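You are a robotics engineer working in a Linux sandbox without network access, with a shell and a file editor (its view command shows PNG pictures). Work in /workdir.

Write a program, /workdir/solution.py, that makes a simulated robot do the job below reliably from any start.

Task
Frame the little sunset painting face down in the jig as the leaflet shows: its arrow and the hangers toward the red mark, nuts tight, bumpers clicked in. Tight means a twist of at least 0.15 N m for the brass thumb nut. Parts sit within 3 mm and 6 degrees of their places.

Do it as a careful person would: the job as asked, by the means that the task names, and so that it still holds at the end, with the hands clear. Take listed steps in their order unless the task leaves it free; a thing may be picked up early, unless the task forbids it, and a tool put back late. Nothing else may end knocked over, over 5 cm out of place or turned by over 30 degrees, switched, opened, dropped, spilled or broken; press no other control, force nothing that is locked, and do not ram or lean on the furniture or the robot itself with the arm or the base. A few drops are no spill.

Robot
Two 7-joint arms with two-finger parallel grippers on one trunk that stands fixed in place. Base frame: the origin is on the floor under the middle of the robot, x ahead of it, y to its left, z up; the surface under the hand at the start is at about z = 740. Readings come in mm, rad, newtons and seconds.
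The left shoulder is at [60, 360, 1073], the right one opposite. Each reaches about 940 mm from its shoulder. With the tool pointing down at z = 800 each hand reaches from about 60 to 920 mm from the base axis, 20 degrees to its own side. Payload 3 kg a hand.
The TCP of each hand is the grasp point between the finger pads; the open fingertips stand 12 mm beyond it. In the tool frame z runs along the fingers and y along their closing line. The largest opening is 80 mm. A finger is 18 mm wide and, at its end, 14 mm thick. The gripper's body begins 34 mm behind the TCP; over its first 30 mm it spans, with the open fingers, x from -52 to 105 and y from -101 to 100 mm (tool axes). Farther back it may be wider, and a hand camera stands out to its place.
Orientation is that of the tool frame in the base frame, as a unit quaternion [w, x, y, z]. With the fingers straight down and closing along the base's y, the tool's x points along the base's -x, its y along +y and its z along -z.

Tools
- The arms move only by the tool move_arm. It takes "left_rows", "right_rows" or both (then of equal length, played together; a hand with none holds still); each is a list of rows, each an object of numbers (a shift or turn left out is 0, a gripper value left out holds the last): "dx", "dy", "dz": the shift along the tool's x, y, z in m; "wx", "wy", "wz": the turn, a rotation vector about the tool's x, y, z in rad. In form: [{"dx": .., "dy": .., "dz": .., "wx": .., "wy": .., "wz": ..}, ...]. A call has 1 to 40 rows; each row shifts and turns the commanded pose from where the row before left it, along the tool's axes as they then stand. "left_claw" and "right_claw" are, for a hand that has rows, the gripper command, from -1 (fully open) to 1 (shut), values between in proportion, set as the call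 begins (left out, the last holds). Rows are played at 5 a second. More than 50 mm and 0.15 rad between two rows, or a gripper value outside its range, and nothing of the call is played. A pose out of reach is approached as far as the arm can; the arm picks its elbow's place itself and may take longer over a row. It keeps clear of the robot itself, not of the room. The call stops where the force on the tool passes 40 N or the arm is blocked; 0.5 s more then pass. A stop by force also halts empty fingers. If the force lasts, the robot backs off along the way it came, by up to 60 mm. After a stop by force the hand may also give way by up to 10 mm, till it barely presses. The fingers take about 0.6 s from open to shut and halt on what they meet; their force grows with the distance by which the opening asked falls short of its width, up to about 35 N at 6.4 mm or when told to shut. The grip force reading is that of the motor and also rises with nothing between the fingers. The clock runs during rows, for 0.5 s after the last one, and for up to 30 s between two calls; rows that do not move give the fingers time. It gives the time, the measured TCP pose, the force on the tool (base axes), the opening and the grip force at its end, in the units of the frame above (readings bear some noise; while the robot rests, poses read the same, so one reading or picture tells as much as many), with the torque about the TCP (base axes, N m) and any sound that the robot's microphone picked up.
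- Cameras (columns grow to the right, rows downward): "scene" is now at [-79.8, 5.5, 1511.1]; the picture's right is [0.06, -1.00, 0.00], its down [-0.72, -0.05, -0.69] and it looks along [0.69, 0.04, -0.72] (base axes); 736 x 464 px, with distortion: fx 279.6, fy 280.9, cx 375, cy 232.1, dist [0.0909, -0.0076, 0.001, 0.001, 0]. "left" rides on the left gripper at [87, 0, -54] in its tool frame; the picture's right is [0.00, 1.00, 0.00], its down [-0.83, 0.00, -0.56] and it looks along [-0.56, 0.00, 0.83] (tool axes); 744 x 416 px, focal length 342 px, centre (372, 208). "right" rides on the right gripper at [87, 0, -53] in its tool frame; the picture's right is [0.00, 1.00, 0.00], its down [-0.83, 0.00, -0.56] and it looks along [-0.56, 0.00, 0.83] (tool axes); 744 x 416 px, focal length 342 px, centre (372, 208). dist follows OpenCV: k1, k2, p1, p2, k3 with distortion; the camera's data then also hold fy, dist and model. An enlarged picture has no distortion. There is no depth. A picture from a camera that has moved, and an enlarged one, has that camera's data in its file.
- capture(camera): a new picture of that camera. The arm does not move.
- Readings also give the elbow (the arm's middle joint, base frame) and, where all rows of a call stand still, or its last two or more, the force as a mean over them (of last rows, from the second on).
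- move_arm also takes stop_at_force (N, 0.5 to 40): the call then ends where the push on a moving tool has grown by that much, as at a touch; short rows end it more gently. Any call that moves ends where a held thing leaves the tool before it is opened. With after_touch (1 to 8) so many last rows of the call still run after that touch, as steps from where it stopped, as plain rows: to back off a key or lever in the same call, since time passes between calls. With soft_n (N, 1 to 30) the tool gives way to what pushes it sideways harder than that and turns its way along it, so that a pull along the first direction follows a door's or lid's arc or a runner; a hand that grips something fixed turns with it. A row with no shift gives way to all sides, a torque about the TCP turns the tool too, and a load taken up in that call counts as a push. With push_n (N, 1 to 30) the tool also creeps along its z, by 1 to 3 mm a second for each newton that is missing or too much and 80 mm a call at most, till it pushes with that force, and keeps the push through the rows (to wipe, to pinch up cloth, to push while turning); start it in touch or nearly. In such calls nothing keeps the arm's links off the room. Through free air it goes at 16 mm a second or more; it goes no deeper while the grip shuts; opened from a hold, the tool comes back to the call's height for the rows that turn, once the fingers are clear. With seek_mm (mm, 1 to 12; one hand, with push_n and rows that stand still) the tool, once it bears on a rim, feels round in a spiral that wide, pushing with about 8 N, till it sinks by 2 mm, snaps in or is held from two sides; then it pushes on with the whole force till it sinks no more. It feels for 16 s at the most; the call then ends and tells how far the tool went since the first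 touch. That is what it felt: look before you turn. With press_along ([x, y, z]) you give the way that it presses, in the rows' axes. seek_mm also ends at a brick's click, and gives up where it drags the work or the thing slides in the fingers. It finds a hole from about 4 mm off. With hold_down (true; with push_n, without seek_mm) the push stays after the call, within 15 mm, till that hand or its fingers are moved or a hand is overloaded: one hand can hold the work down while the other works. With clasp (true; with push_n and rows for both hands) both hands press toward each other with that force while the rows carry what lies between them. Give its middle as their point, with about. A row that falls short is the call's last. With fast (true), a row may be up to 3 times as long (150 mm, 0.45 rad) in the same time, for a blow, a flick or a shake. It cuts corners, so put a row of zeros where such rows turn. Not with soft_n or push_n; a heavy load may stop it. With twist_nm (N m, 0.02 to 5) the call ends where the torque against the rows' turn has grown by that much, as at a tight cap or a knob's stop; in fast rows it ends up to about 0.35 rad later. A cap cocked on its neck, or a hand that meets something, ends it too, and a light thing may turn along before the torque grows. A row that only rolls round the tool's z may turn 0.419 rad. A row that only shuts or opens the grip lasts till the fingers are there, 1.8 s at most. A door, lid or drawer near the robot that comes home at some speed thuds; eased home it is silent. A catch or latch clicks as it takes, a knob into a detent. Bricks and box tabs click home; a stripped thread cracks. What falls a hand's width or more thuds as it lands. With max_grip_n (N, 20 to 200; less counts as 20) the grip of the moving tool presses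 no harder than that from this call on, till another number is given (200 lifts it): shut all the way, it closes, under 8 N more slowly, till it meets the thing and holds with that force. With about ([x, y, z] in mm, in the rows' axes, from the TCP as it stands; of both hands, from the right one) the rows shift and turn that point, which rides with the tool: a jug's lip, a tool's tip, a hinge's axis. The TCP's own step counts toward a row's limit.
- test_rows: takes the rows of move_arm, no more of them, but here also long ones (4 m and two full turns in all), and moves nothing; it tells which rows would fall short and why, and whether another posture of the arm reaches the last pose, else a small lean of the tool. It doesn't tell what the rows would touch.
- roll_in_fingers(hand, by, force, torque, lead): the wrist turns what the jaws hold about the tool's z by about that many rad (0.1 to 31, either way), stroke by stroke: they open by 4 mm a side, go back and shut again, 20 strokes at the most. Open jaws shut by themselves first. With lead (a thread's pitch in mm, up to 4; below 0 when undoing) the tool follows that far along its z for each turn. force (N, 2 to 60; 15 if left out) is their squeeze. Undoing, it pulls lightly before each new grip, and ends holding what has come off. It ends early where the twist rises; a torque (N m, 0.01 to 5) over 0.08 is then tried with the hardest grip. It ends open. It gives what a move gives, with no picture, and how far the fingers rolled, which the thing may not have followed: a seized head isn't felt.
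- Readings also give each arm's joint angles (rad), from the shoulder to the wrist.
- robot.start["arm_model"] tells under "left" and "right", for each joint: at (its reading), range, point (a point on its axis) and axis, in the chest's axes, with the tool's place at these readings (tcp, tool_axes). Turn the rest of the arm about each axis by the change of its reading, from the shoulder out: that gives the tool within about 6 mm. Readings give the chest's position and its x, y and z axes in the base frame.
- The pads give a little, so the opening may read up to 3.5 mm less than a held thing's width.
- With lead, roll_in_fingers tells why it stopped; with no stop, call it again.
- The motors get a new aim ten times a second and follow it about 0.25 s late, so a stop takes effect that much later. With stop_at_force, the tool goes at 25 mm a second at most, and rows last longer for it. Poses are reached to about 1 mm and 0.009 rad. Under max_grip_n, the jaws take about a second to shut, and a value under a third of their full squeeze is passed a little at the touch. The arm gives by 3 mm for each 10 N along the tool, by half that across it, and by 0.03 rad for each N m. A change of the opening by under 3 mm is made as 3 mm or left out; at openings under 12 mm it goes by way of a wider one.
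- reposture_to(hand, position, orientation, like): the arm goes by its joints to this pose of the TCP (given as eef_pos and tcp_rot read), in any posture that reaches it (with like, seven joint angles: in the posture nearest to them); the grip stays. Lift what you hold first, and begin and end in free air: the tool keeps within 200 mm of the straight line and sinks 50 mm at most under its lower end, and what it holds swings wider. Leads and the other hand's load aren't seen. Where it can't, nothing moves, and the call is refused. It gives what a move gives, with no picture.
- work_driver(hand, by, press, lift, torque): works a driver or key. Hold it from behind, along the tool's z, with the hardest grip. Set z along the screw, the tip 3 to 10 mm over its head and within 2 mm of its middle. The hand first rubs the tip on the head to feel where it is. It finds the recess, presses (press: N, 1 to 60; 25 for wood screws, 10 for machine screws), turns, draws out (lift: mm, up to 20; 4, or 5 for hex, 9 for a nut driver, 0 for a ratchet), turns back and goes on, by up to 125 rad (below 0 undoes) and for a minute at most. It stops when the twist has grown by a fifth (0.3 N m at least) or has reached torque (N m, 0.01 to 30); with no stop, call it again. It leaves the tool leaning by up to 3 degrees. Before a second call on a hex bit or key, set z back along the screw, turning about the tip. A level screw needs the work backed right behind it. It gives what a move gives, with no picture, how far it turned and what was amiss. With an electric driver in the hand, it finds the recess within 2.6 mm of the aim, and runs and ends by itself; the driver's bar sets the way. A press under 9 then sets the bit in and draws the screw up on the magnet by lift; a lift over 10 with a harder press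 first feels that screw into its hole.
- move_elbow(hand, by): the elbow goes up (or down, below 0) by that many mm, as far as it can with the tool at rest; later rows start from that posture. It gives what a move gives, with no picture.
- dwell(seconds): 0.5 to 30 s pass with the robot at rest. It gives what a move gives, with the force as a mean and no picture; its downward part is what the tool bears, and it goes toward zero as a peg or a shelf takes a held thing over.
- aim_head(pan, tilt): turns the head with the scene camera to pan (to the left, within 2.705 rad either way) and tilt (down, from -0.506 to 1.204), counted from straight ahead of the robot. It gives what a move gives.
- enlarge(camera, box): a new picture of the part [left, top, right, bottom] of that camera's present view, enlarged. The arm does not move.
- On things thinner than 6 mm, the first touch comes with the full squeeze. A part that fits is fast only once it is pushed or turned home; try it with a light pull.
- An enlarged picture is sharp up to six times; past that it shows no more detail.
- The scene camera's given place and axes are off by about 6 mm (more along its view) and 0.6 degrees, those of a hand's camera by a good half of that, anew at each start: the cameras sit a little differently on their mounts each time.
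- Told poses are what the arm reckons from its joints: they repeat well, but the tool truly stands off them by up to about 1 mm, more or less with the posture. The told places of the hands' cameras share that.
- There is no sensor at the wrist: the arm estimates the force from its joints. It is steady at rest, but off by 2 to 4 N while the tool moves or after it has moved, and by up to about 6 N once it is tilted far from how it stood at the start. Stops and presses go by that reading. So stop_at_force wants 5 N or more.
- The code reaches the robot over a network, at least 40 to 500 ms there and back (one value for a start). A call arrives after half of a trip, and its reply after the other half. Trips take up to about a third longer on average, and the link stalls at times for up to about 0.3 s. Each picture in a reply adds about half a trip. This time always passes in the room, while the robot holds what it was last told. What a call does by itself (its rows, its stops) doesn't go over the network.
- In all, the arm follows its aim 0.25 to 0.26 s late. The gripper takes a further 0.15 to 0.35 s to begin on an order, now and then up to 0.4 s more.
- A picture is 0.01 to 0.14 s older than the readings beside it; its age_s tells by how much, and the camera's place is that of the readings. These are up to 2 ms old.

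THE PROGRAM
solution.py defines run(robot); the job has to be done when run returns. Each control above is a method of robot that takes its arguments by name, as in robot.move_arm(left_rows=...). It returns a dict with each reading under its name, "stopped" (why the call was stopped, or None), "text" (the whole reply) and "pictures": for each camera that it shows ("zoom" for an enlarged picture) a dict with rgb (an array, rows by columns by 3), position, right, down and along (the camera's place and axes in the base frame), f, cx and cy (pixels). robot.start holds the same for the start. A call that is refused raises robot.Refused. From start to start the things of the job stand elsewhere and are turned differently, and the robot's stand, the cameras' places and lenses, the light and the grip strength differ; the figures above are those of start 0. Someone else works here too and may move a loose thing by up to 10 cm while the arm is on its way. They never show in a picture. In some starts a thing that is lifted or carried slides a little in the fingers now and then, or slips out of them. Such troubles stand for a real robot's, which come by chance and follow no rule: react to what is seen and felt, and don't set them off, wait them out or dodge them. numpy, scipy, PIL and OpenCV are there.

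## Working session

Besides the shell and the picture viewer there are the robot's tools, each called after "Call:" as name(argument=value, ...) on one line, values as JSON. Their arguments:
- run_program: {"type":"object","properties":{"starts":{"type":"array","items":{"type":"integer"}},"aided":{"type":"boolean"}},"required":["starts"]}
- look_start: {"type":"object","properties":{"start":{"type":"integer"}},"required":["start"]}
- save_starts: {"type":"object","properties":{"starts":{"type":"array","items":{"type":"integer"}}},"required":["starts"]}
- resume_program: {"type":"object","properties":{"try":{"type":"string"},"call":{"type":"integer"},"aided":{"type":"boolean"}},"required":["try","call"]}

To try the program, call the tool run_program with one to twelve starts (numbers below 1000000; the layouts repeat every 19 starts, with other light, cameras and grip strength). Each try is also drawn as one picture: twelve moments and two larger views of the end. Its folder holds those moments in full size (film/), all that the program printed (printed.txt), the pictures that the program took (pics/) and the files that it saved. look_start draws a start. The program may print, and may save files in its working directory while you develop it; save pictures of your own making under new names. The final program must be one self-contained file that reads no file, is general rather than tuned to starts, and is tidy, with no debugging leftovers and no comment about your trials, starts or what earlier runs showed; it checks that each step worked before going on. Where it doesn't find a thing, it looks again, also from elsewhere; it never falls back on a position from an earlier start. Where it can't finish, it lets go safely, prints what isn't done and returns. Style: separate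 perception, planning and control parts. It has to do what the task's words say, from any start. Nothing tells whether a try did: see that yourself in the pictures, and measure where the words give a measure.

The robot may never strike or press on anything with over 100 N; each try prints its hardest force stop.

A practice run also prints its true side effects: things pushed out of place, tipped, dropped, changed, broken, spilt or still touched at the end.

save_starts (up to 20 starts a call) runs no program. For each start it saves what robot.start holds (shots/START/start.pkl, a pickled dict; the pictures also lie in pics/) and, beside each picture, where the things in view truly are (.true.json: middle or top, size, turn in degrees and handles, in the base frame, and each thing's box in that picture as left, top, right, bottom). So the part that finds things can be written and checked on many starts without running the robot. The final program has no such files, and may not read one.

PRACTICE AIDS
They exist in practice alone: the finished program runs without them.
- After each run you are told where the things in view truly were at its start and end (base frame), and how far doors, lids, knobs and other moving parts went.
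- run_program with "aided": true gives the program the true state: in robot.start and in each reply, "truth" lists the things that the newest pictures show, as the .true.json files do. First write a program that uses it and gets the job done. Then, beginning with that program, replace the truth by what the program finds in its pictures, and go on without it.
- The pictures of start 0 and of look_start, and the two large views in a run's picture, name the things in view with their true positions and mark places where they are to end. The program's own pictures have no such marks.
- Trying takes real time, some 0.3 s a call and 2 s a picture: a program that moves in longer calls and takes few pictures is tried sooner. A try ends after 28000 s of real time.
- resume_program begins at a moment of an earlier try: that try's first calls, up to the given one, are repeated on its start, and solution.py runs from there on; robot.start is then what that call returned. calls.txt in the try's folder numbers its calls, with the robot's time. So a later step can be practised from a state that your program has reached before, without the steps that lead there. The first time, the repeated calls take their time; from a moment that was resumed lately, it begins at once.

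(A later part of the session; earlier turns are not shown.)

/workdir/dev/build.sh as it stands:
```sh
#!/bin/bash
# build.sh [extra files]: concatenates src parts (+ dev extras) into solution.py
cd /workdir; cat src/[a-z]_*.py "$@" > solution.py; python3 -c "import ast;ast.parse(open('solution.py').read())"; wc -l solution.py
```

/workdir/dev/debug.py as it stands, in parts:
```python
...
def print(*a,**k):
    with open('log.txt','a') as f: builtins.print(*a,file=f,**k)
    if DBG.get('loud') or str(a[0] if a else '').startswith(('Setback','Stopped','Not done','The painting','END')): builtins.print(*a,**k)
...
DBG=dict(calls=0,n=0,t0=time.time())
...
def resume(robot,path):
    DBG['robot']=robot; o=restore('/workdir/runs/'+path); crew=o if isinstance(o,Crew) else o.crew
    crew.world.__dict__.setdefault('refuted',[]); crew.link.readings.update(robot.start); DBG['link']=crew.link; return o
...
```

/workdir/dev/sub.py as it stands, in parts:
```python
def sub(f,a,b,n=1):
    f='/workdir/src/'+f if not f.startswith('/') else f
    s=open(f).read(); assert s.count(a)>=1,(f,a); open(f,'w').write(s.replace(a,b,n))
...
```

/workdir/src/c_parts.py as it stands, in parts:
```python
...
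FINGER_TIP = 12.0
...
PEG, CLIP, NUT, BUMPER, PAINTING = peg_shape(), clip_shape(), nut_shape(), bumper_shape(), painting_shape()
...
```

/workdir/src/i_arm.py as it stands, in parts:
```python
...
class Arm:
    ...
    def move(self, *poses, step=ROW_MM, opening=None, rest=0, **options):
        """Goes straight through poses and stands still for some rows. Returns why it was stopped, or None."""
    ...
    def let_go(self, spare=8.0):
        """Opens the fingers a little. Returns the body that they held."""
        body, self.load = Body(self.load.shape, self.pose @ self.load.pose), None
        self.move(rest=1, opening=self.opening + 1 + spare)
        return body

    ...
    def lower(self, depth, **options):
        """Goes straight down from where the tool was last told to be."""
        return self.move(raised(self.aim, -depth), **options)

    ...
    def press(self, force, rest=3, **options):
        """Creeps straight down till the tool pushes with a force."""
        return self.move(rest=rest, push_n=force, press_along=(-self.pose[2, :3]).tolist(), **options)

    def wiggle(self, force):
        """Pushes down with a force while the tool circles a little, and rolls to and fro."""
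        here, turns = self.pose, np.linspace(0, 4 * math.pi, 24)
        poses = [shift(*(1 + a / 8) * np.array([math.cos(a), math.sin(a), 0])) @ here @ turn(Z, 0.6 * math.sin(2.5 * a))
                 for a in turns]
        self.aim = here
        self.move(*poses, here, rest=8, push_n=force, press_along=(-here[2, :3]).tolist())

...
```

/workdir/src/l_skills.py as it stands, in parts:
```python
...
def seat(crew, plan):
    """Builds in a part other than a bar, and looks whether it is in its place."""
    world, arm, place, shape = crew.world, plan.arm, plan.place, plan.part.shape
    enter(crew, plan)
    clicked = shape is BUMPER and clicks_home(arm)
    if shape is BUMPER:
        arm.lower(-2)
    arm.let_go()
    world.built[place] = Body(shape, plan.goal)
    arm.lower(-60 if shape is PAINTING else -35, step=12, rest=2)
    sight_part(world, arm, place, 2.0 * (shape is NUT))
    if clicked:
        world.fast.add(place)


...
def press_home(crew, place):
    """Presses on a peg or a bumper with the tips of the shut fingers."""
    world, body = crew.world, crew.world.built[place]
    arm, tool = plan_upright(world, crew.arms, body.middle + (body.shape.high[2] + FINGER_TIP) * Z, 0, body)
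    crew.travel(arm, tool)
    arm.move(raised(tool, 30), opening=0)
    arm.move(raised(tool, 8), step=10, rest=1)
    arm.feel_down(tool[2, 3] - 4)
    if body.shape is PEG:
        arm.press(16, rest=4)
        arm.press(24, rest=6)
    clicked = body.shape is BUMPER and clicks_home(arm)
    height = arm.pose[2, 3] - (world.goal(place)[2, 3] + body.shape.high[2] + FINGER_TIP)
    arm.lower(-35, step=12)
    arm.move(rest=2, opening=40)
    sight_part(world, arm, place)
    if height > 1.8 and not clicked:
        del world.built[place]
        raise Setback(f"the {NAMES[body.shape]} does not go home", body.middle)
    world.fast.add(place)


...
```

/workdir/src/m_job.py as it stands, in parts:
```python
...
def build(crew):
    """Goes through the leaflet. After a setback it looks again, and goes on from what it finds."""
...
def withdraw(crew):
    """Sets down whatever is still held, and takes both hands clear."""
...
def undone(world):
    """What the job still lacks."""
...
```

```bash
cd /workdir && grep -H -B2 -A1 "passed its limit" runs/0[45]*_start*/log.txt | cut -c1-170 | sed 's/runs\///; s/\/log.txt//; s/the force on the tool passed its limit//' | head -120
```

```text
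042_start46-  d068_sighted_drilled_bar s=0.83 [-0.9 -0.6  0.   0.  -0.   0.1]
042_start46-  enter True [-0.55 -0.06  0.05] 9.11 -0.5
042_start46:STOP[332] move_arm stopped in row 2 (left hand):  at 40 N (the readings are from after the 
042_start46-  d069_sighted_short_bar s=0.72 [ 0.2  0.2 -0.   0.   0.  -0. ]
--
043_start50-  d048_sighted_drilled_bar s=0.73 [-0.7  0.1 -0.   0.  -0.   0. ]
043_start50-  seated 0.0
043_start50:STOP[245] move_arm stopped in row 2 (left hand):  at 40 N (the readings are from after the 
043_start50-  pressed 0.4
--
043_start53-  d031_sighted_hanger_bar s=0.90 [-0.  -0.4 -0.  -0.  -0.   0. ]
043_start53-  enter True [ 0.18 -0.21 -0.1 ] 9.2 2.1
043_start53:STOP[189] move_arm stopped in row 3 (right hand):  at 40 N (the readings are from after the
043_start53-  d032_sighted_short_bar s=0.79 [ 0.2  0.4 -0.   0.   0.   0.2]
--
043_start54-  d026_sighted_short_bar s=0.74 [-0.5 -0.3 -0.   0.   0.  -0.5]
043_start54-  enter True [-0.21 -0.08  0.08] 8.56 -0.8
043_start54:STOP[167] move_arm stopped in row 1 (left hand):  at 40 N (the readings are from after the 
043_start54-  d027_sighted_hanger_bar s=0.88 [-0.6  0.  -0.  -0.   0.   0.2]
--
043_start54-  d100_examine_clip s=0.80 [ 0.1  0.  -0.4  0.   0.   0. ]
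043_start54-  d101_examine_clip s=0.76 [-0.1 -0.   0.1 -0.   0.2 -0. ]
043_start54:STOP[436] move_arm stopped in row 5 (right hand):  at 40 N (the readings are from after the
043_start54-  closed 41.0 42 [-1.38  0.    1.25]
--
043_start55-  d115_examine_clip s=0.81 [-0.7 -0.5  0.  -0.  -0.   0.1]
043_start55-  d116_examine_clip s=0.71 [ 0.3  0.1 -0.   0.   0.  -0.1]
043_start55:STOP[503] move_arm stopped in row 5 (right hand):  at 40 N (the readings are from after the
043_start55-  closed 41.0 42 [-1.04 -0.    1.05]
043_start55-  d117_load_clip s=0.92 [ 0.2 -0.2 -0.2 -0.1 -0.   0.1]
043_start55:STOP[510] move_arm stopped in row 6 (right hand):  at 40 N (the readings are from after the
043_start55-  d118_examine_clip s=0.82 [-0.1 -0.  -2.5  0.   2.6  0. ]
--
044_start121-  d066_sighted_drilled_bar s=0.80 [-0.1 -0.2  0.   0.   0.  -0.1]
044_start121-  height ('peg', 1) 0.0
044_start121:STOP[307] move_arm stopped in row 3 (left hand):  at 40 N (the readings are from after the 
044_start121-  press press_home 8 -0.3 785.14 
--
044_start122-  d034_sighted_hanger_bar s=0.68 [-0.1  0.4  0.  -0.  -0.   0.1]
044_start122-  height ('peg', 3) 0.0
044_start122:STOP[197] move_arm stopped in row 3 (right hand):  at 40 N (the readings are from after the
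044_start122-  press press_home 8 0.3 785.41 
--
044_start125-  d241_examine_bumper s=0.91 [-0.1  0.4  0.3 -0.4 -0.1 -0. ]
044_start125-  d242_examine_bumper s=0.90 [ 0.1 -0.1 -0.1  0.1  0.   0. ]
044_start125:STOP[1052] move_arm stopped in row 5 (right hand):  at 40 N (the readings are from after the
044_start125-  closed take 12.8
--
044_start126-  press press_home 8 7.6 785.33 
044_start126-  press press_home 24 24.2 785.33 
044_start126:STOP[227] move_arm stopped in row 2 (left hand):  at 40 N (the readings are from after the 
044_start126-  d043_sighted_short_bar s=0.57 [-0.5 -0.1 -0.  -0.  -0.   0.8]
--
044_start129-  closed take 15.8
044_start129-  d207_load_bumper s=0.86 [ 0.1  0.1  0.  -0.   0.   0. ]
044_start129:STOP[849] move_arm stopped in row 6 (left hand):  at 40 N (the readings are from after the 
044_start129-  d208_examine_bumper s=0.87 [-4.1 -0.8  0.6  0.1 -0.6 -0. ]
--
045_start132-  d110_load_clip s=0.78/0.67 [ 0.1  0.  -0.  -0.1  0.4 -0.1]
045_start132-  d111_sighted_hanger_bar s=0.84/0.87 [-0.2 -0.  -0.   0.  -0.  -0.2]
045_start132:STOP[489] move_arm stopped in row 3 (right hand):  at 61 N (the readings are from after the
045_start132-  feel enter False 5.47 4.1
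--
045_start132-  d112_load_clip s=0.77/0.66 [ 0.2 -0.  -0.2  0.1 -0.1  0.1]
045_start132-  d113_sighted_hanger_bar s=0.90/0.70 [ 1.1  0.9  0.   0.  -0.   0.2]
045_start132:STOP[497] move_arm stopped in row 6 (right hand):  at 40 N (the readings are from after the
045_start132-  feel enter False 5.29 9.5
--
051_start145-  d042_sighted_drilled_bar s=0.63/0.90 [-1.   0.2 -0.   0.  -0.   0.1]
051_start145-  height ('peg', 1) 0.0
051_start145:STOP[220] move_arm stopped in row 4 (left hand):  at 40 N (the readings are from after the 
051_start145-  press press_home 8 1.8 784.93 
--
051_start149-  closed take 12.8
051_start149-  d222_load_bumper s=0.82/0.90 [ 0.1  0.   0.1  0.  -0.   0. ]
051_start149:STOP[992] move_arm stopped in row 6 (right hand):  at 40 N (the readings are from after the
051_start149-  d223_examine_bumper s=0.80/0.93 [-2.5 -0.6 -0.   0.   0.  -0. ]
--
051_start152-  closed drag 0.0
051_start152-  feel drag False 4.02 4.2
051_start152:STOP[496] move_arm stopped in row 11 (left hand):  at 40 N (the readings are from after the
051_start152-  closed drag 0.0
--
051_start155-  height ('peg', 1) 0.0
051_start155-  press press_home 8 3.1 785.19 
051_start155:STOP[301] move_arm stopped in row 3 (right hand):  at 40 N (the readings are from after the
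051_start155-  press press_home 24 -0.1 784.99 
--
053_start158-  feel enter True 0.0 0.2
053_start158-  feel enter True 0.4 1.5
053_start158:STOP[243] move_arm stopped in row 1 (right hand):  at 40 N (the readings are from after the
053_start158-  d047_sighted_short_bar s=0.92/0.85 [ 0.  -0.1 -0.   0.   0.   0. ]
--
053_start164-  feel enter True -0.12 -0.3
053_start164-  feel enter True 0.18 -0.6
053_start164:STOP[277] move_arm stopped in row 1 (left hand):  at 40 N (the readings are from after the 
053_start164-  d055_sighted_hanger_bar s=0.89/0.83 [ 0.4 -0.  -0.   0.   0.   0.1]
--
055_start172-  d064_sighted_drilled_bar s=0.72/0.79 [-0.6  0.4  0.   0.   0.  -0.7]
055_start172-  feel enter True 0.31 1.7
055_start172:STOP[321] move_arm stopped in row 3 (left hand):  at 40 N (the readings are from after the 
055_start172-  feel enter False 0.21 0.4
--
055_start175-  d026_sighted_hanger_bar s=0.89/0.96 [-1.3  0.  -0.  -0.  -0.   0. ]
055_start175-  feel enter True 0.24 1.5
055_start175:STOP[161] move_arm stopped in row 3 (right hand):  at 40 N (the readings are from after the
055_start175-  feel enter False 0.14 1.4
--
055_start175-  press clicks_home 21 21.5 784.61 
055_start175-  press clicks_home 28 27.1 784.61 
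055_start175:STOP[1014] move_arm stopped in row 1 (left hand):  at 67 N (the readings are from after the 
055_start175-  d226_sighted_drilled_bar s=0.91/0.70 [-0.4  0.4  0.  -0.   0.   0. ]
--
055_start178-  feel enter True 0.43 -0.3
055_start178-  feel enter True 0.43 0.5
055_start178:STOP[200] move_arm stopped in row 2 (right hand):  at 40 N (the readings are from after the
055_start178-  d035_sighted_short_bar s=0.65/0.72 [-0.1  0.5 -0.  -0.   0.  -0.2]
```

```bash
cd /workdir && cat dev/sub.py && python3 - <<'E'
exec(open('/workdir/dev/sub.py').read())
sub('i_arm.py','''    def wiggle(self, force):''','''    def ease_off(self):
        """Lets a hard push die down, so that the next move starts without a jolt."""
        self.press(3, rest=4)

    def wiggle(self, force):''')
sub('l_skills.py','''    if shape is BUMPER:
        arm.lower(-2)
    arm.let_go()''','''    if shape is BUMPER:
        arm.ease_off()
    arm.let_go()''')
sub('l_skills.py','''body.shape.high[2] + FINGER_TIP)
    arm.lower(-35, step=12)
    arm.move(rest=2, opening=40)''','''body.shape.high[2] + FINGER_TIP)
    arm.ease_off()
    arm.lower(-35, step=12)
    arm.move(rest=2, opening=40)''')
E
cat > dev/x22.py <<'E'
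def run(robot):
    crew=resume(robot,'055_start175/ck_nuts.pkl')
    DBG['loud']=1
    try: build(crew)
    finally: withdraw(crew)
    print('END',undone(crew.world))
E
dev/build.sh dev/debug.py dev/x22.py
```

```text
def sub(f,a,b,n=1):
    f='/workdir/src/'+f if not f.startswith('/') else f
    s=open(f).read(); assert s.count(a)>=1,(f,a); open(f,'w').write(s.replace(a,b,n))
def cut(f,start,end,new):
    f='/workdir/src/'+f if not f.startswith('/') else f
    s=open(f).read(); a=s.index(start); b=s.index(end,a+1) if end else len(s); open(f,'w').write(s[:a]+new+s[b:])
3185 solution.py
```

Call:
resume_program(try="055_start175", call=941)

```text
start 175: the program ran to its end; ended at 1783 s after 81 calls; force stops 2, the hardest at 40 N; side effects: none; picture: runs/059_start175/film.png
truly, at the start (base frame, mm): hanger frame bar middle [509.0, 302.0, 760.0], turned 6.0 degrees; drilled frame bar middle [556.0, 151.0, 760.0], turned -5.0 degrees; short frame bar middle [534.0, 216.0, 760.0], turned 176.0 degrees; short frame bar middle [396.0, 405.0, 760.0], turned 167.0 degrees; yellow bow-tie peg middle [633.0, -175.0, 746.0], turned -160.0 degrees; white canvas clip middle [612.0, -496.0, 743.0], turned 107.0 degrees; yellow bow-tie peg middle [499.0, -519.0, 746.0], turned -54.0 degrees; white canvas clip middle [427.0, -524.0, 743.0], turned 41.0 degrees; yellow bow-tie peg middle [488.0, -294.0, 746.0], turned 109.0 degrees; white canvas clip middle [342.0, 3.0, 750.0], turned -48.0 degrees; yellow bow-tie peg middle [603.0, -221.0, 746.0], turned -105.0 degrees; white canvas clip middle [409.0, -324.0, 751.0], turned -149.0 degrees; little sunset painting middle [579.0, -342.0, 780.0], turned -89.0 degrees; brass thumb nut middle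 [337.0, -487.0, 750.0], turned -9.0 degrees; brass thumb nut middle [351.0, -312.0, 753.0], turned 40.0 degrees; brass thumb nut middle [347.0, -176.0, 749.0], turned 56.0 degrees
truly, at the end (base frame, mm): hanger frame bar middle [550.0, -46.0, 772.0], turned 90.0 degrees; drilled frame bar middle [400.0, -45.0, 772.0], turned -90.0 degrees; short frame bar middle [475.0, 54.0, 772.0], turned 179.0 degrees; short frame bar middle [475.0, -145.0, 772.0], turned 0.0 degrees; yellow bow-tie peg middle [400.0, 55.0, 766.0], turned -135.0 degrees; white canvas clip middle [549.0, -46.0, 773.0], turned 90.0 degrees; yellow bow-tie peg middle [550.0, -146.0, 766.0], turned 41.0 degrees; white canvas clip middle [475.0, -144.0, 773.0], turned 0.0 degrees; yellow bow-tie peg middle [399.0, -146.0, 766.0], turned 135.0 degrees; white canvas clip middle [401.0, -45.0, 773.0], turned -90.0 degrees; yellow bow-tie peg middle [550.0, 54.0, 766.0], turned -43.0 degrees; white canvas clip middle [475.0, 54.0, 773.0], turned -180.0 degrees; little sunset painting middle [475.0, -45.0, 765.0], turned 90.0 degrees; brass thumb nut middle [553.0, -46.0, 784.0], turned 139.0 degrees; brass thumb nut middle [397.0, -45.0, 784.0], turned 19.0 degrees; brass thumb nut middle [475.0, 57.0, 784.0], turned -61.0 degrees
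[941 d207] bumper [ 300. -301.  748.] right lean 24 w14 -> ('bumper', 0)
  d208_examine_bumper s=0.70/0.82 [ 0.5  0.2  0.  -0.   0.  -0. ]
  d209_examine_bumper s=0.77/0.84 [-0.3 -0.   0.   0.   0.   0. ]
  closed take 12.8
  d210_load_bumper s=0.78/0.85 [-0.5 -0.4  0.3  0.   0.   0. ]
  d211_load_bumper s=0.82/0.90 [ 0. -0. -0.  0.  0.  0.]
  d212_sighted_drilled_bar s=0.80/0.91 [ 1.5  0.3  0.  -0.  -0.  -0.2]
  feel enter True -0.13 2.4
  feel enter True -0.13 2.4
  press clicks_home 14 14.9 789.51 
HEARD[967] snap
  press clicks_home 21 19.8 787.11 
  press ease_off 3 2.2 787.21 
  d213_sighted_drilled_bar s=0.68/0.70 [-0.6  0.  -0.  -0.   0.  -0.1]
  d214_seated_bumper s=0.73/0.95 [-0.1  0.3  1.9 -0.1 -0.   0. ]
  d215_seated_bumper s=0.72/0.95 [-0.1  0.3 -0.8 -0.1 -0.   0. ]
  d216_seated_bumper s=0.72/0.95 [-0.2  0.3 -3.7 -0.  -0.  -0. ]
  height ('bumper', 0) 1.95
[971 d216] bumper [ 339. -352.  754.] right lean 46 w14 -> (array([515., 215., 750.]), 12)
  d217_examine_bumper s=0.83/0.79 [-0.1 -0.2 -0.3 -1.5  0.2 -0. ]
  d218_examine_bumper s=0.87/0.86 [ 0.1  0.4  0.  -0.2  0.  -0. ]
  closed take 13.1
  d219_load_bumper s=0.80/0.92 [ 0.6 -0.1 -0.6 -0.  -0.  -0. ]
  d220_examine_bumper s=0.83/0.90 [-3.5 -0.   0.  -0.  -0.  -0. ]
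[989 d220] bumper [517. 213. 748.] left lean 0 w14 -> ('bumper', 1)
  d221_examine_bumper s=0.83/0.90 [ 0.5 -0.3  0.   0.  -0.   0. ]
  d222_examine_bumper s=0.86/0.88 [-0.5 -0.4 -0.  -0.  -0.   0. ]
  closed take 12.8
  d223_load_bumper s=0.87/0.97 [-0.1 -0.1 -0.   0.  -0.  -0. ]
  d224_load_bumper s=0.88/1.00 [ 0. -0. -0.  0. -0. -0.]
  d225_sighted_drilled_bar s=0.96/0.98 [-0.5 -0.6  0.  -0.   0.   0.3]
  feel enter True -0.5 -0.4
  feel enter True -0.0 -0.1
  press clicks_home 14 13.5 786.94 
STOP[1015] move_arm stopped in row 6 (left hand): the force on the tool passed its limit at 40 N (the readings are from after the 
HEARD[1015] snap
  press clicks_home 21 -0.8 784.74 
  press ease_off 3 1.6 784.74 
  d226_sighted_drilled_bar s=0.89/0.51 [-1.  -0.4  0.  -0.   0.   0.1]
  d227_seated_bumper s=0.82/0.91 [-0.3 -0.2  2.   0.6 -0.7 -0. ]
  d228_seated_bumper s=0.81/0.92 [-0.2 -0.2 -1.   0.6 -0.7  0. ]
  d229_seated_bumper s=0.81/0.92 [-0.2 -0.2 -3.9  0.6 -0.7  0. ]
  height ('bumper', 1) 2.01
END []
```

```bash
cd /workdir && cat dev/build.sh && cat src/a_geometry.py src/g_world.py src/j_crew.py
```

```text
#!/bin/bash
# build.sh [extra files]: concatenates src parts (+ dev extras) into solution.py
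cd /workdir; cat src/[a-z]_*.py "$@" > solution.py; python3 -c "import ast;ast.parse(open('solution.py').read())"; wc -l solution.py
"""Frames the little sunset painting face down in the jig, as the leaflet shows.

The program knows the shapes of the kit, and finds each thing by fitting its edges to the pictures of the hand
cameras. It then goes through the leaflet: bars, pegs, painting, clips, nuts, bumpers. Each part is looked at
before it is taken, in the fingers, and in its place. After a setback it looks again and goes on from what it finds.

The parts of this file: geometry and shapes, perception, planning, control, and the job itself.
"""

import collections
import contextlib
import copy
import functools
import itertools
import math
from dataclasses import dataclass, field

import cv2
import numpy as np
from scipy import ndimage
from scipy.spatial import ConvexHull
from scipy.spatial.transform import Rotation

# =============================================================================
# Geometry. Lengths are in mm, angles in degrees, poses are 4 x 4 matrices.
# =============================================================================

X, Y, Z = np.eye(3)


def unit(v):
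    v = np.asarray(v, float)
    return v / np.maximum(np.linalg.norm(v, axis=-1, keepdims=True), 1e-12)


def shift(x=0.0, y=0.0, z=0.0):
    pose = np.eye(4)
    pose[:3, 3] = x, y, z
    return pose


def turn(axis, degrees):
    pose = np.eye(4)
    pose[:3, :3] = cv2.Rodrigues(unit(axis) * math.radians(degrees))[0]
    return pose


def from_axes(x, y, z, origin=(0, 0, 0)):
    pose = np.eye(4)
    pose[:3] = np.column_stack([x, y, z, origin])
    return pose


def nudge(step):
    """The pose made of a shift (mm) and a rotation vector (rad)."""
    pose = shift(*step[:3])
    pose[:3, :3] = cv2.Rodrigues(np.array(step[3:], float))[0]
    return pose


def step_of(pose):
    """The inverse of nudge."""
    return np.r_[pose[:3, 3], Rotation.from_matrix(pose[:3, :3]).as_rotvec()]


def inverse(pose):
    out = np.eye(4)
    out[:3, :3] = pose[:3, :3].T
    out[:3, 3] = -pose[:3, :3].T @ pose[:3, 3]
    return out


def carry(pose, points):
    return np.asarray(points, float) @ pose[:3, :3].T + pose[:3, 3]


def placed(pose, origin):
    """The pose with the same orientation at another origin."""
    out = pose.copy()
    out[:3, 3] = origin
    return out


def raised(pose, height):
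    return shift(z=height) @ pose


def angle_between(a, b):
    return math.degrees(math.acos(np.clip(unit(a) @ unit(b), -1, 1)))


def angle_apart(a, b):
    """The angle between the orientations of two poses."""
    return math.degrees(math.acos(np.clip((np.sum(a[:3, :3] * b[:3, :3]) - 1) / 2, -1, 1)))


def distance(a, b):
    return float(np.linalg.norm(a[:3, 3] - b[:3, 3]))


def heading(direction):
    return math.degrees(math.atan2(direction[1], direction[0]))


def swing(a, b):
    """The least turn that takes direction a to direction b."""
    axis = np.cross(a, b)
    if np.linalg.norm(axis) < 1e-9:
        axis = np.cross(a, X if abs(unit(a)[0]) < 0.9 else Y)
    return turn(axis, angle_between(a, b))


DOWN = turn(Y, 180)  # the tool pointing down, its camera toward the robot


# =============================================================================
# Planning: what is where, and where it belongs.
# =============================================================================

# The leaflet's steps. Sides count counter-clockwise from the red mark, and a corner follows its side.
STEPS = [(HANGER_BAR, [("bar", 0)]), (DRILLED_BAR, [("bar", 2)]), (SHORT_BAR, [("bar", 1), ("bar", 3)])] + [
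    (shape, [(NAMES[shape], k) for k in range(KIT[shape])]) for shape in (PEG, PAINTING, CLIP, NUT, BUMPER)]
MITRE_EASE = 0.6  # how far each bar is set outward, so that the mitres have some room
PROUD = {PEG: 9.0, NUT: 9.0, BUMPER: 6.0}  # how high these may stand before they are pressed home or tightened


class Setback(Exception):
    """Something did not go as planned. Things may lie otherwise than thought round the point."""

    def __init__(self, message, point=None):
        super().__init__(message)
        self.point = point


@dataclass(eq=False)
class Part(Body):
    """A loose part with the views that showed it, and how well they did."""
    support: float = 1.0
    views: list = field(default_factory=list)
    failures: int = 0
    doubts: int = 0

    @property
    def certain(self):
        return self.support > 0.55


def pocket_between(first, second):
    """A peg's pose in the pocket of two bars."""
    inset = POCKET_INSET / math.sqrt(2)
    a, b = (carry(bar.pose, (sign * (bar.shape.high[0] - inset), inset, BAR_HEIGHT - PEG.high[2]))
            for bar, sign in ((first, 1), (second, -1)))
    return shift(*(a + b) / 2) @ turn(Z, heading(first.pose[:3, 0] + second.pose[:3, 0]))


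class World:
    """What is known of the table and the things on it."""

    def __init__(self, jig):
        self.jig = jig
        self.fixtures = [jig]        # things that are to stay where they are
        self.loose = []              # parts that are not built in
        self.built = {}              # parts that are, by their place
        self.fast = set()            # the places whose part is pressed home or tight
        self.refuted = []            # parts that a closer look or the fingers did not find where they seemed to be
        self.span_table()

    @property
    def table(self):
        return self.jig.pose[2, 3] - JIG_THICKNESS

    def bodies(self, *but):
        every = self.fixtures + list(self.built.values()) + [part for part in self.loose if part.certain]
        return [body for body in every if body not in but]

    def screens(self, *but):
        return screening(self.bodies(*but))

    def missing(self, shape):
        return KIT.get(shape, 1) - sum(body.shape is shape for body in self.bodies())

    def refute(self, part):
        self.loose.remove(part)
        self.refuted.append(part)

    def suspicion(self, body):
        """By how much less a part is to be believed in, as its like was refuted at the same spot before."""
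        return 0.1 * sum(part.shape is body.shape and math.dist(part.middle[:2], body.middle[:2]) < 20
                         for part in self.refuted)

    def clearance(self, body, *but, beyond=12.0):
        gaps = [body.clearance(other, beyond) for other in self.bodies(*but)]
        return min(body.corners[:, 2].min() - self.table, beyond, *gaps)

    def admits(self, tool, opening, *but, heights=(0, 10, 25, 50)):
        """Whether the hand can come down to a pose without touching anything."""
        return all(self.clearance(Body(shape, raised(tool, height)), *but, beyond=gap + 1) > gap
                   for height in heights for shape, gap in ((finger_shape(round(opening)), 0.6), (PALM, 3.0)))

    def step(self):
        """The kind of part that is due and the places that lack one, or None when all are built in."""
        for shape, places in STEPS:
            lacking = [place for place in places if place not in self.built]
            if lacking:
                return shape, lacking
        return None

    def hosts(self, place):
        """The bars that take up the part of a place."""
        kind, k = place
        sides = {"bar": (), "peg": (k, k + 1), "painting": range(4), "bumper": (2,)}.get(kind, (k,))
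        return [self.built["bar", side % 4] for side in sides]

    def goal(self, place):
        """The pose of the part that belongs in a place."""
        (kind, k), hosts = place, self.hosts(place)
        if kind == "bar":
            return self.jig.pose @ turn(Z, 90 * k) @ shift(FRAME_HALF[k % 2] + MITRE_EASE) @ turn(Z, 90)
        if kind == "peg":
            return pocket_between(*hosts)
        if kind == "painting":
            along = sum((bar.pose @ turn(Z, -90 * side - 90))[:3, 0] for side, bar in enumerate(hosts))
            pose = placed(turn(Z, heading(along)), self.jig.pose[:3, 3])
            middles = carry(inverse(pose), [bar.pose[:3, 3] for bar in hosts])
            return pose @ shift(middles[::2, 0].mean(), middles[1::2, 1].mean(), LIP_HEIGHT)
        top = hosts[0].pose @ shift(0, STUD_INSET, BAR_HEIGHT)
        if kind == "bumper":
            return top @ shift((1 - 2 * k) * HOLE_OFFSET, 0, BUMPER.high[2] - HOLE_DEPTH)
        return top @ shift(z=CLIP.high[2] if kind == "nut" else 0) @ turn(Z, 90)

    def sits(self, body, place):
        """Whether a body is in a place, though perhaps not yet all the way down."""
        goal = self.goal(place)
        pose = alike(body, goal)
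        x, y, z = (inverse(goal) @ pose)[:3, 3]
        return math.hypot(x, y) < 2.5 and -3 < z < PROUD.get(body.shape, 3) and angle_apart(pose, goal) < 5

    def about_jig(self, point):
        """Whether a point is within the work place that has the jig in its middle."""
        return np.all(np.abs(carry(inverse(self.jig.pose), point)[:2] - (10, 30)) < (250, 580))

    def span_table(self):
        """Takes note that the table spans all the things on it. Its edges run like those of the jig."""
        corners = carry(inverse(self.jig.pose), np.vstack([body.corners for body in self.bodies()]))
        feet = corners[corners[:, 2] < 10]
        self.top = Solid(carry(self.jig.pose, box_corners(*zip(feet.min(0)[:2], feet.max(0)[:2]), (-500, 500))))

    def strays(self):
        """The small parts that lie where the frame is being built."""
        return [part for part in self.loose if part.certain and part.shape in LIES and np.any(
            np.all(np.abs(carry(inverse(self.jig.pose), part.corners)[:, :2]) < FRAME_HALF + 4, axis=1))]

    def free_spots(self, part, avoided=()):
        """Places on the table and the board with room for a part: pairs of a point and the room round it."""
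        cell, low = 4.0, self.top.corners[:, :2].min(0) - 20
        size = np.ceil((self.top.corners[:, :2].max(0) + 20 - low) / cell).astype(int)
        surfaces = [(self.top.corners, self.table)]
        surfaces += [(body.corners, self.table + 8) for body in self.fixtures if body.shape is BOARD]
        solids = [carry(body.pose, solid.corners)
                  for body in (*self.bodies(part), *avoided) for solid in body.shape.solids]
        spots = []
        for outline, height in surfaces:
            mask = np.zeros(size[::-1], np.uint8)
            for points, value in [(outline, 1)] + [(each, 0) for each in solids if each[:, 2].max() > height + 3]:
                cv2.fillConvexPoly(mask, cv2.convexHull(np.round((points[:, :2] - low) / cell).astype(np.int32)), value)
            room = cv2.distanceTransform(mask, cv2.DIST_L2, 5) * cell
            while room.max() > min(part.shape.radius, 45) + 9:
                row, column = np.unravel_index(room.argmax(), room.shape)
                spots.append((np.r_[low + cell * np.array([column, row]), height], float(room.max())))
                cv2.circle(room, (int(column), int(row)), round(45 / cell), 0, -1)
        return spots


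class Crew:
    """Both arms, and how they get about over the table."""

    CRUISE = 135.0  # the tool's height over the table between two places

    def __init__(self, robot):
        self.link = Link(robot)
        self.arms = self.left, self.right = [Arm(self.link, side) for side in ("left", "right")]
        self.world = None

    def other(self, arm):
        return self.right if arm is self.left else self.left

    def cruising(self, pose):
        """The pose over this one at the height for travel."""
        return pose if self.world is None else raised(pose, max(0.0, self.world.table + self.CRUISE - pose[2, 3]))

    def rise(self, arm):
        if distance(self.cruising(arm.pose), arm.pose) > 10:
            arm.move(self.cruising(arm.pose))

    def park(self, arm):
        if not arm.parked:
            self.swing(arm, shift(*arm.chain.points[0] * (1, 1.45, 1) + (270, 0, -20)) @ DOWN)
            arm.parked = True

    def travel(self, arm, pose, alone=True):
        """Takes the tool to the travel height over a pose, in the posture that suits that pose."""
        if alone:
            self.park(self.other(arm))
        arm.parked = False
        self.swing(arm, pose)

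    def swing(self, arm, pose):
        target = self.cruising(pose)
        joints, strain = arm.chain.solve([pose, target])
        followed, reached = arm.chain.follow(target[None], joints[0], rounds=12)
        joints = followed[0] if reached[0] and np.isfinite(strain[0]) else joints[1]
        if distance(arm.pose, target) < 1 and angle_apart(arm.pose, target) < 1:
            return
        self.rise(arm)
        if self.free_swing(arm, joints) and arm.swing_to(joints, target):
            return
        for wrist in (arm.joints[6], joints[6]):
            arm.swing_to(np.r_[(arm.joints[0] + joints[0]) / 2, -0.15, 0, 2.2, 0, 0.8, wrist])
        if not arm.swing_to(joints, target):
            raise Setback(f"the {arm.side} arm does not get where it should")

    def free_swing(self, arm, joints):
        """Whether the hand and its load stay clear of everything while the joints run to these angles."""
        if self.world is None:
            return True
        riders = [Body(PALM, np.eye(4)), Body(finger_shape(round(arm.opening)), np.eye(4))]
        riders += [arm.load] if arm.load else []
        tools = arm.chain.forward(np.linspace(arm.joints, joints, 16))[0]
        gaps = [min(self.world.clearance(Body(rider.shape, tool @ rider.pose), beyond=25) for rider in riders)
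                for tool in tools]
        return min(gaps) >= min(gaps[0], gaps[-1], 25) - 3

    def view_of(self, arms, target, span, ways):
        """Takes one of the arms to look at a target. Returns the arm, or None if neither can."""
        arm, tool = plan_sight(self.world, arms, target, span, ways)
        if arm:
            try:
                self.travel(arm, tool)
            except Setback:
                return self.view_of([other for other in arms if other is not arm], target, span, ways)
            arm.move(tool, rest=2)
        return arm
```

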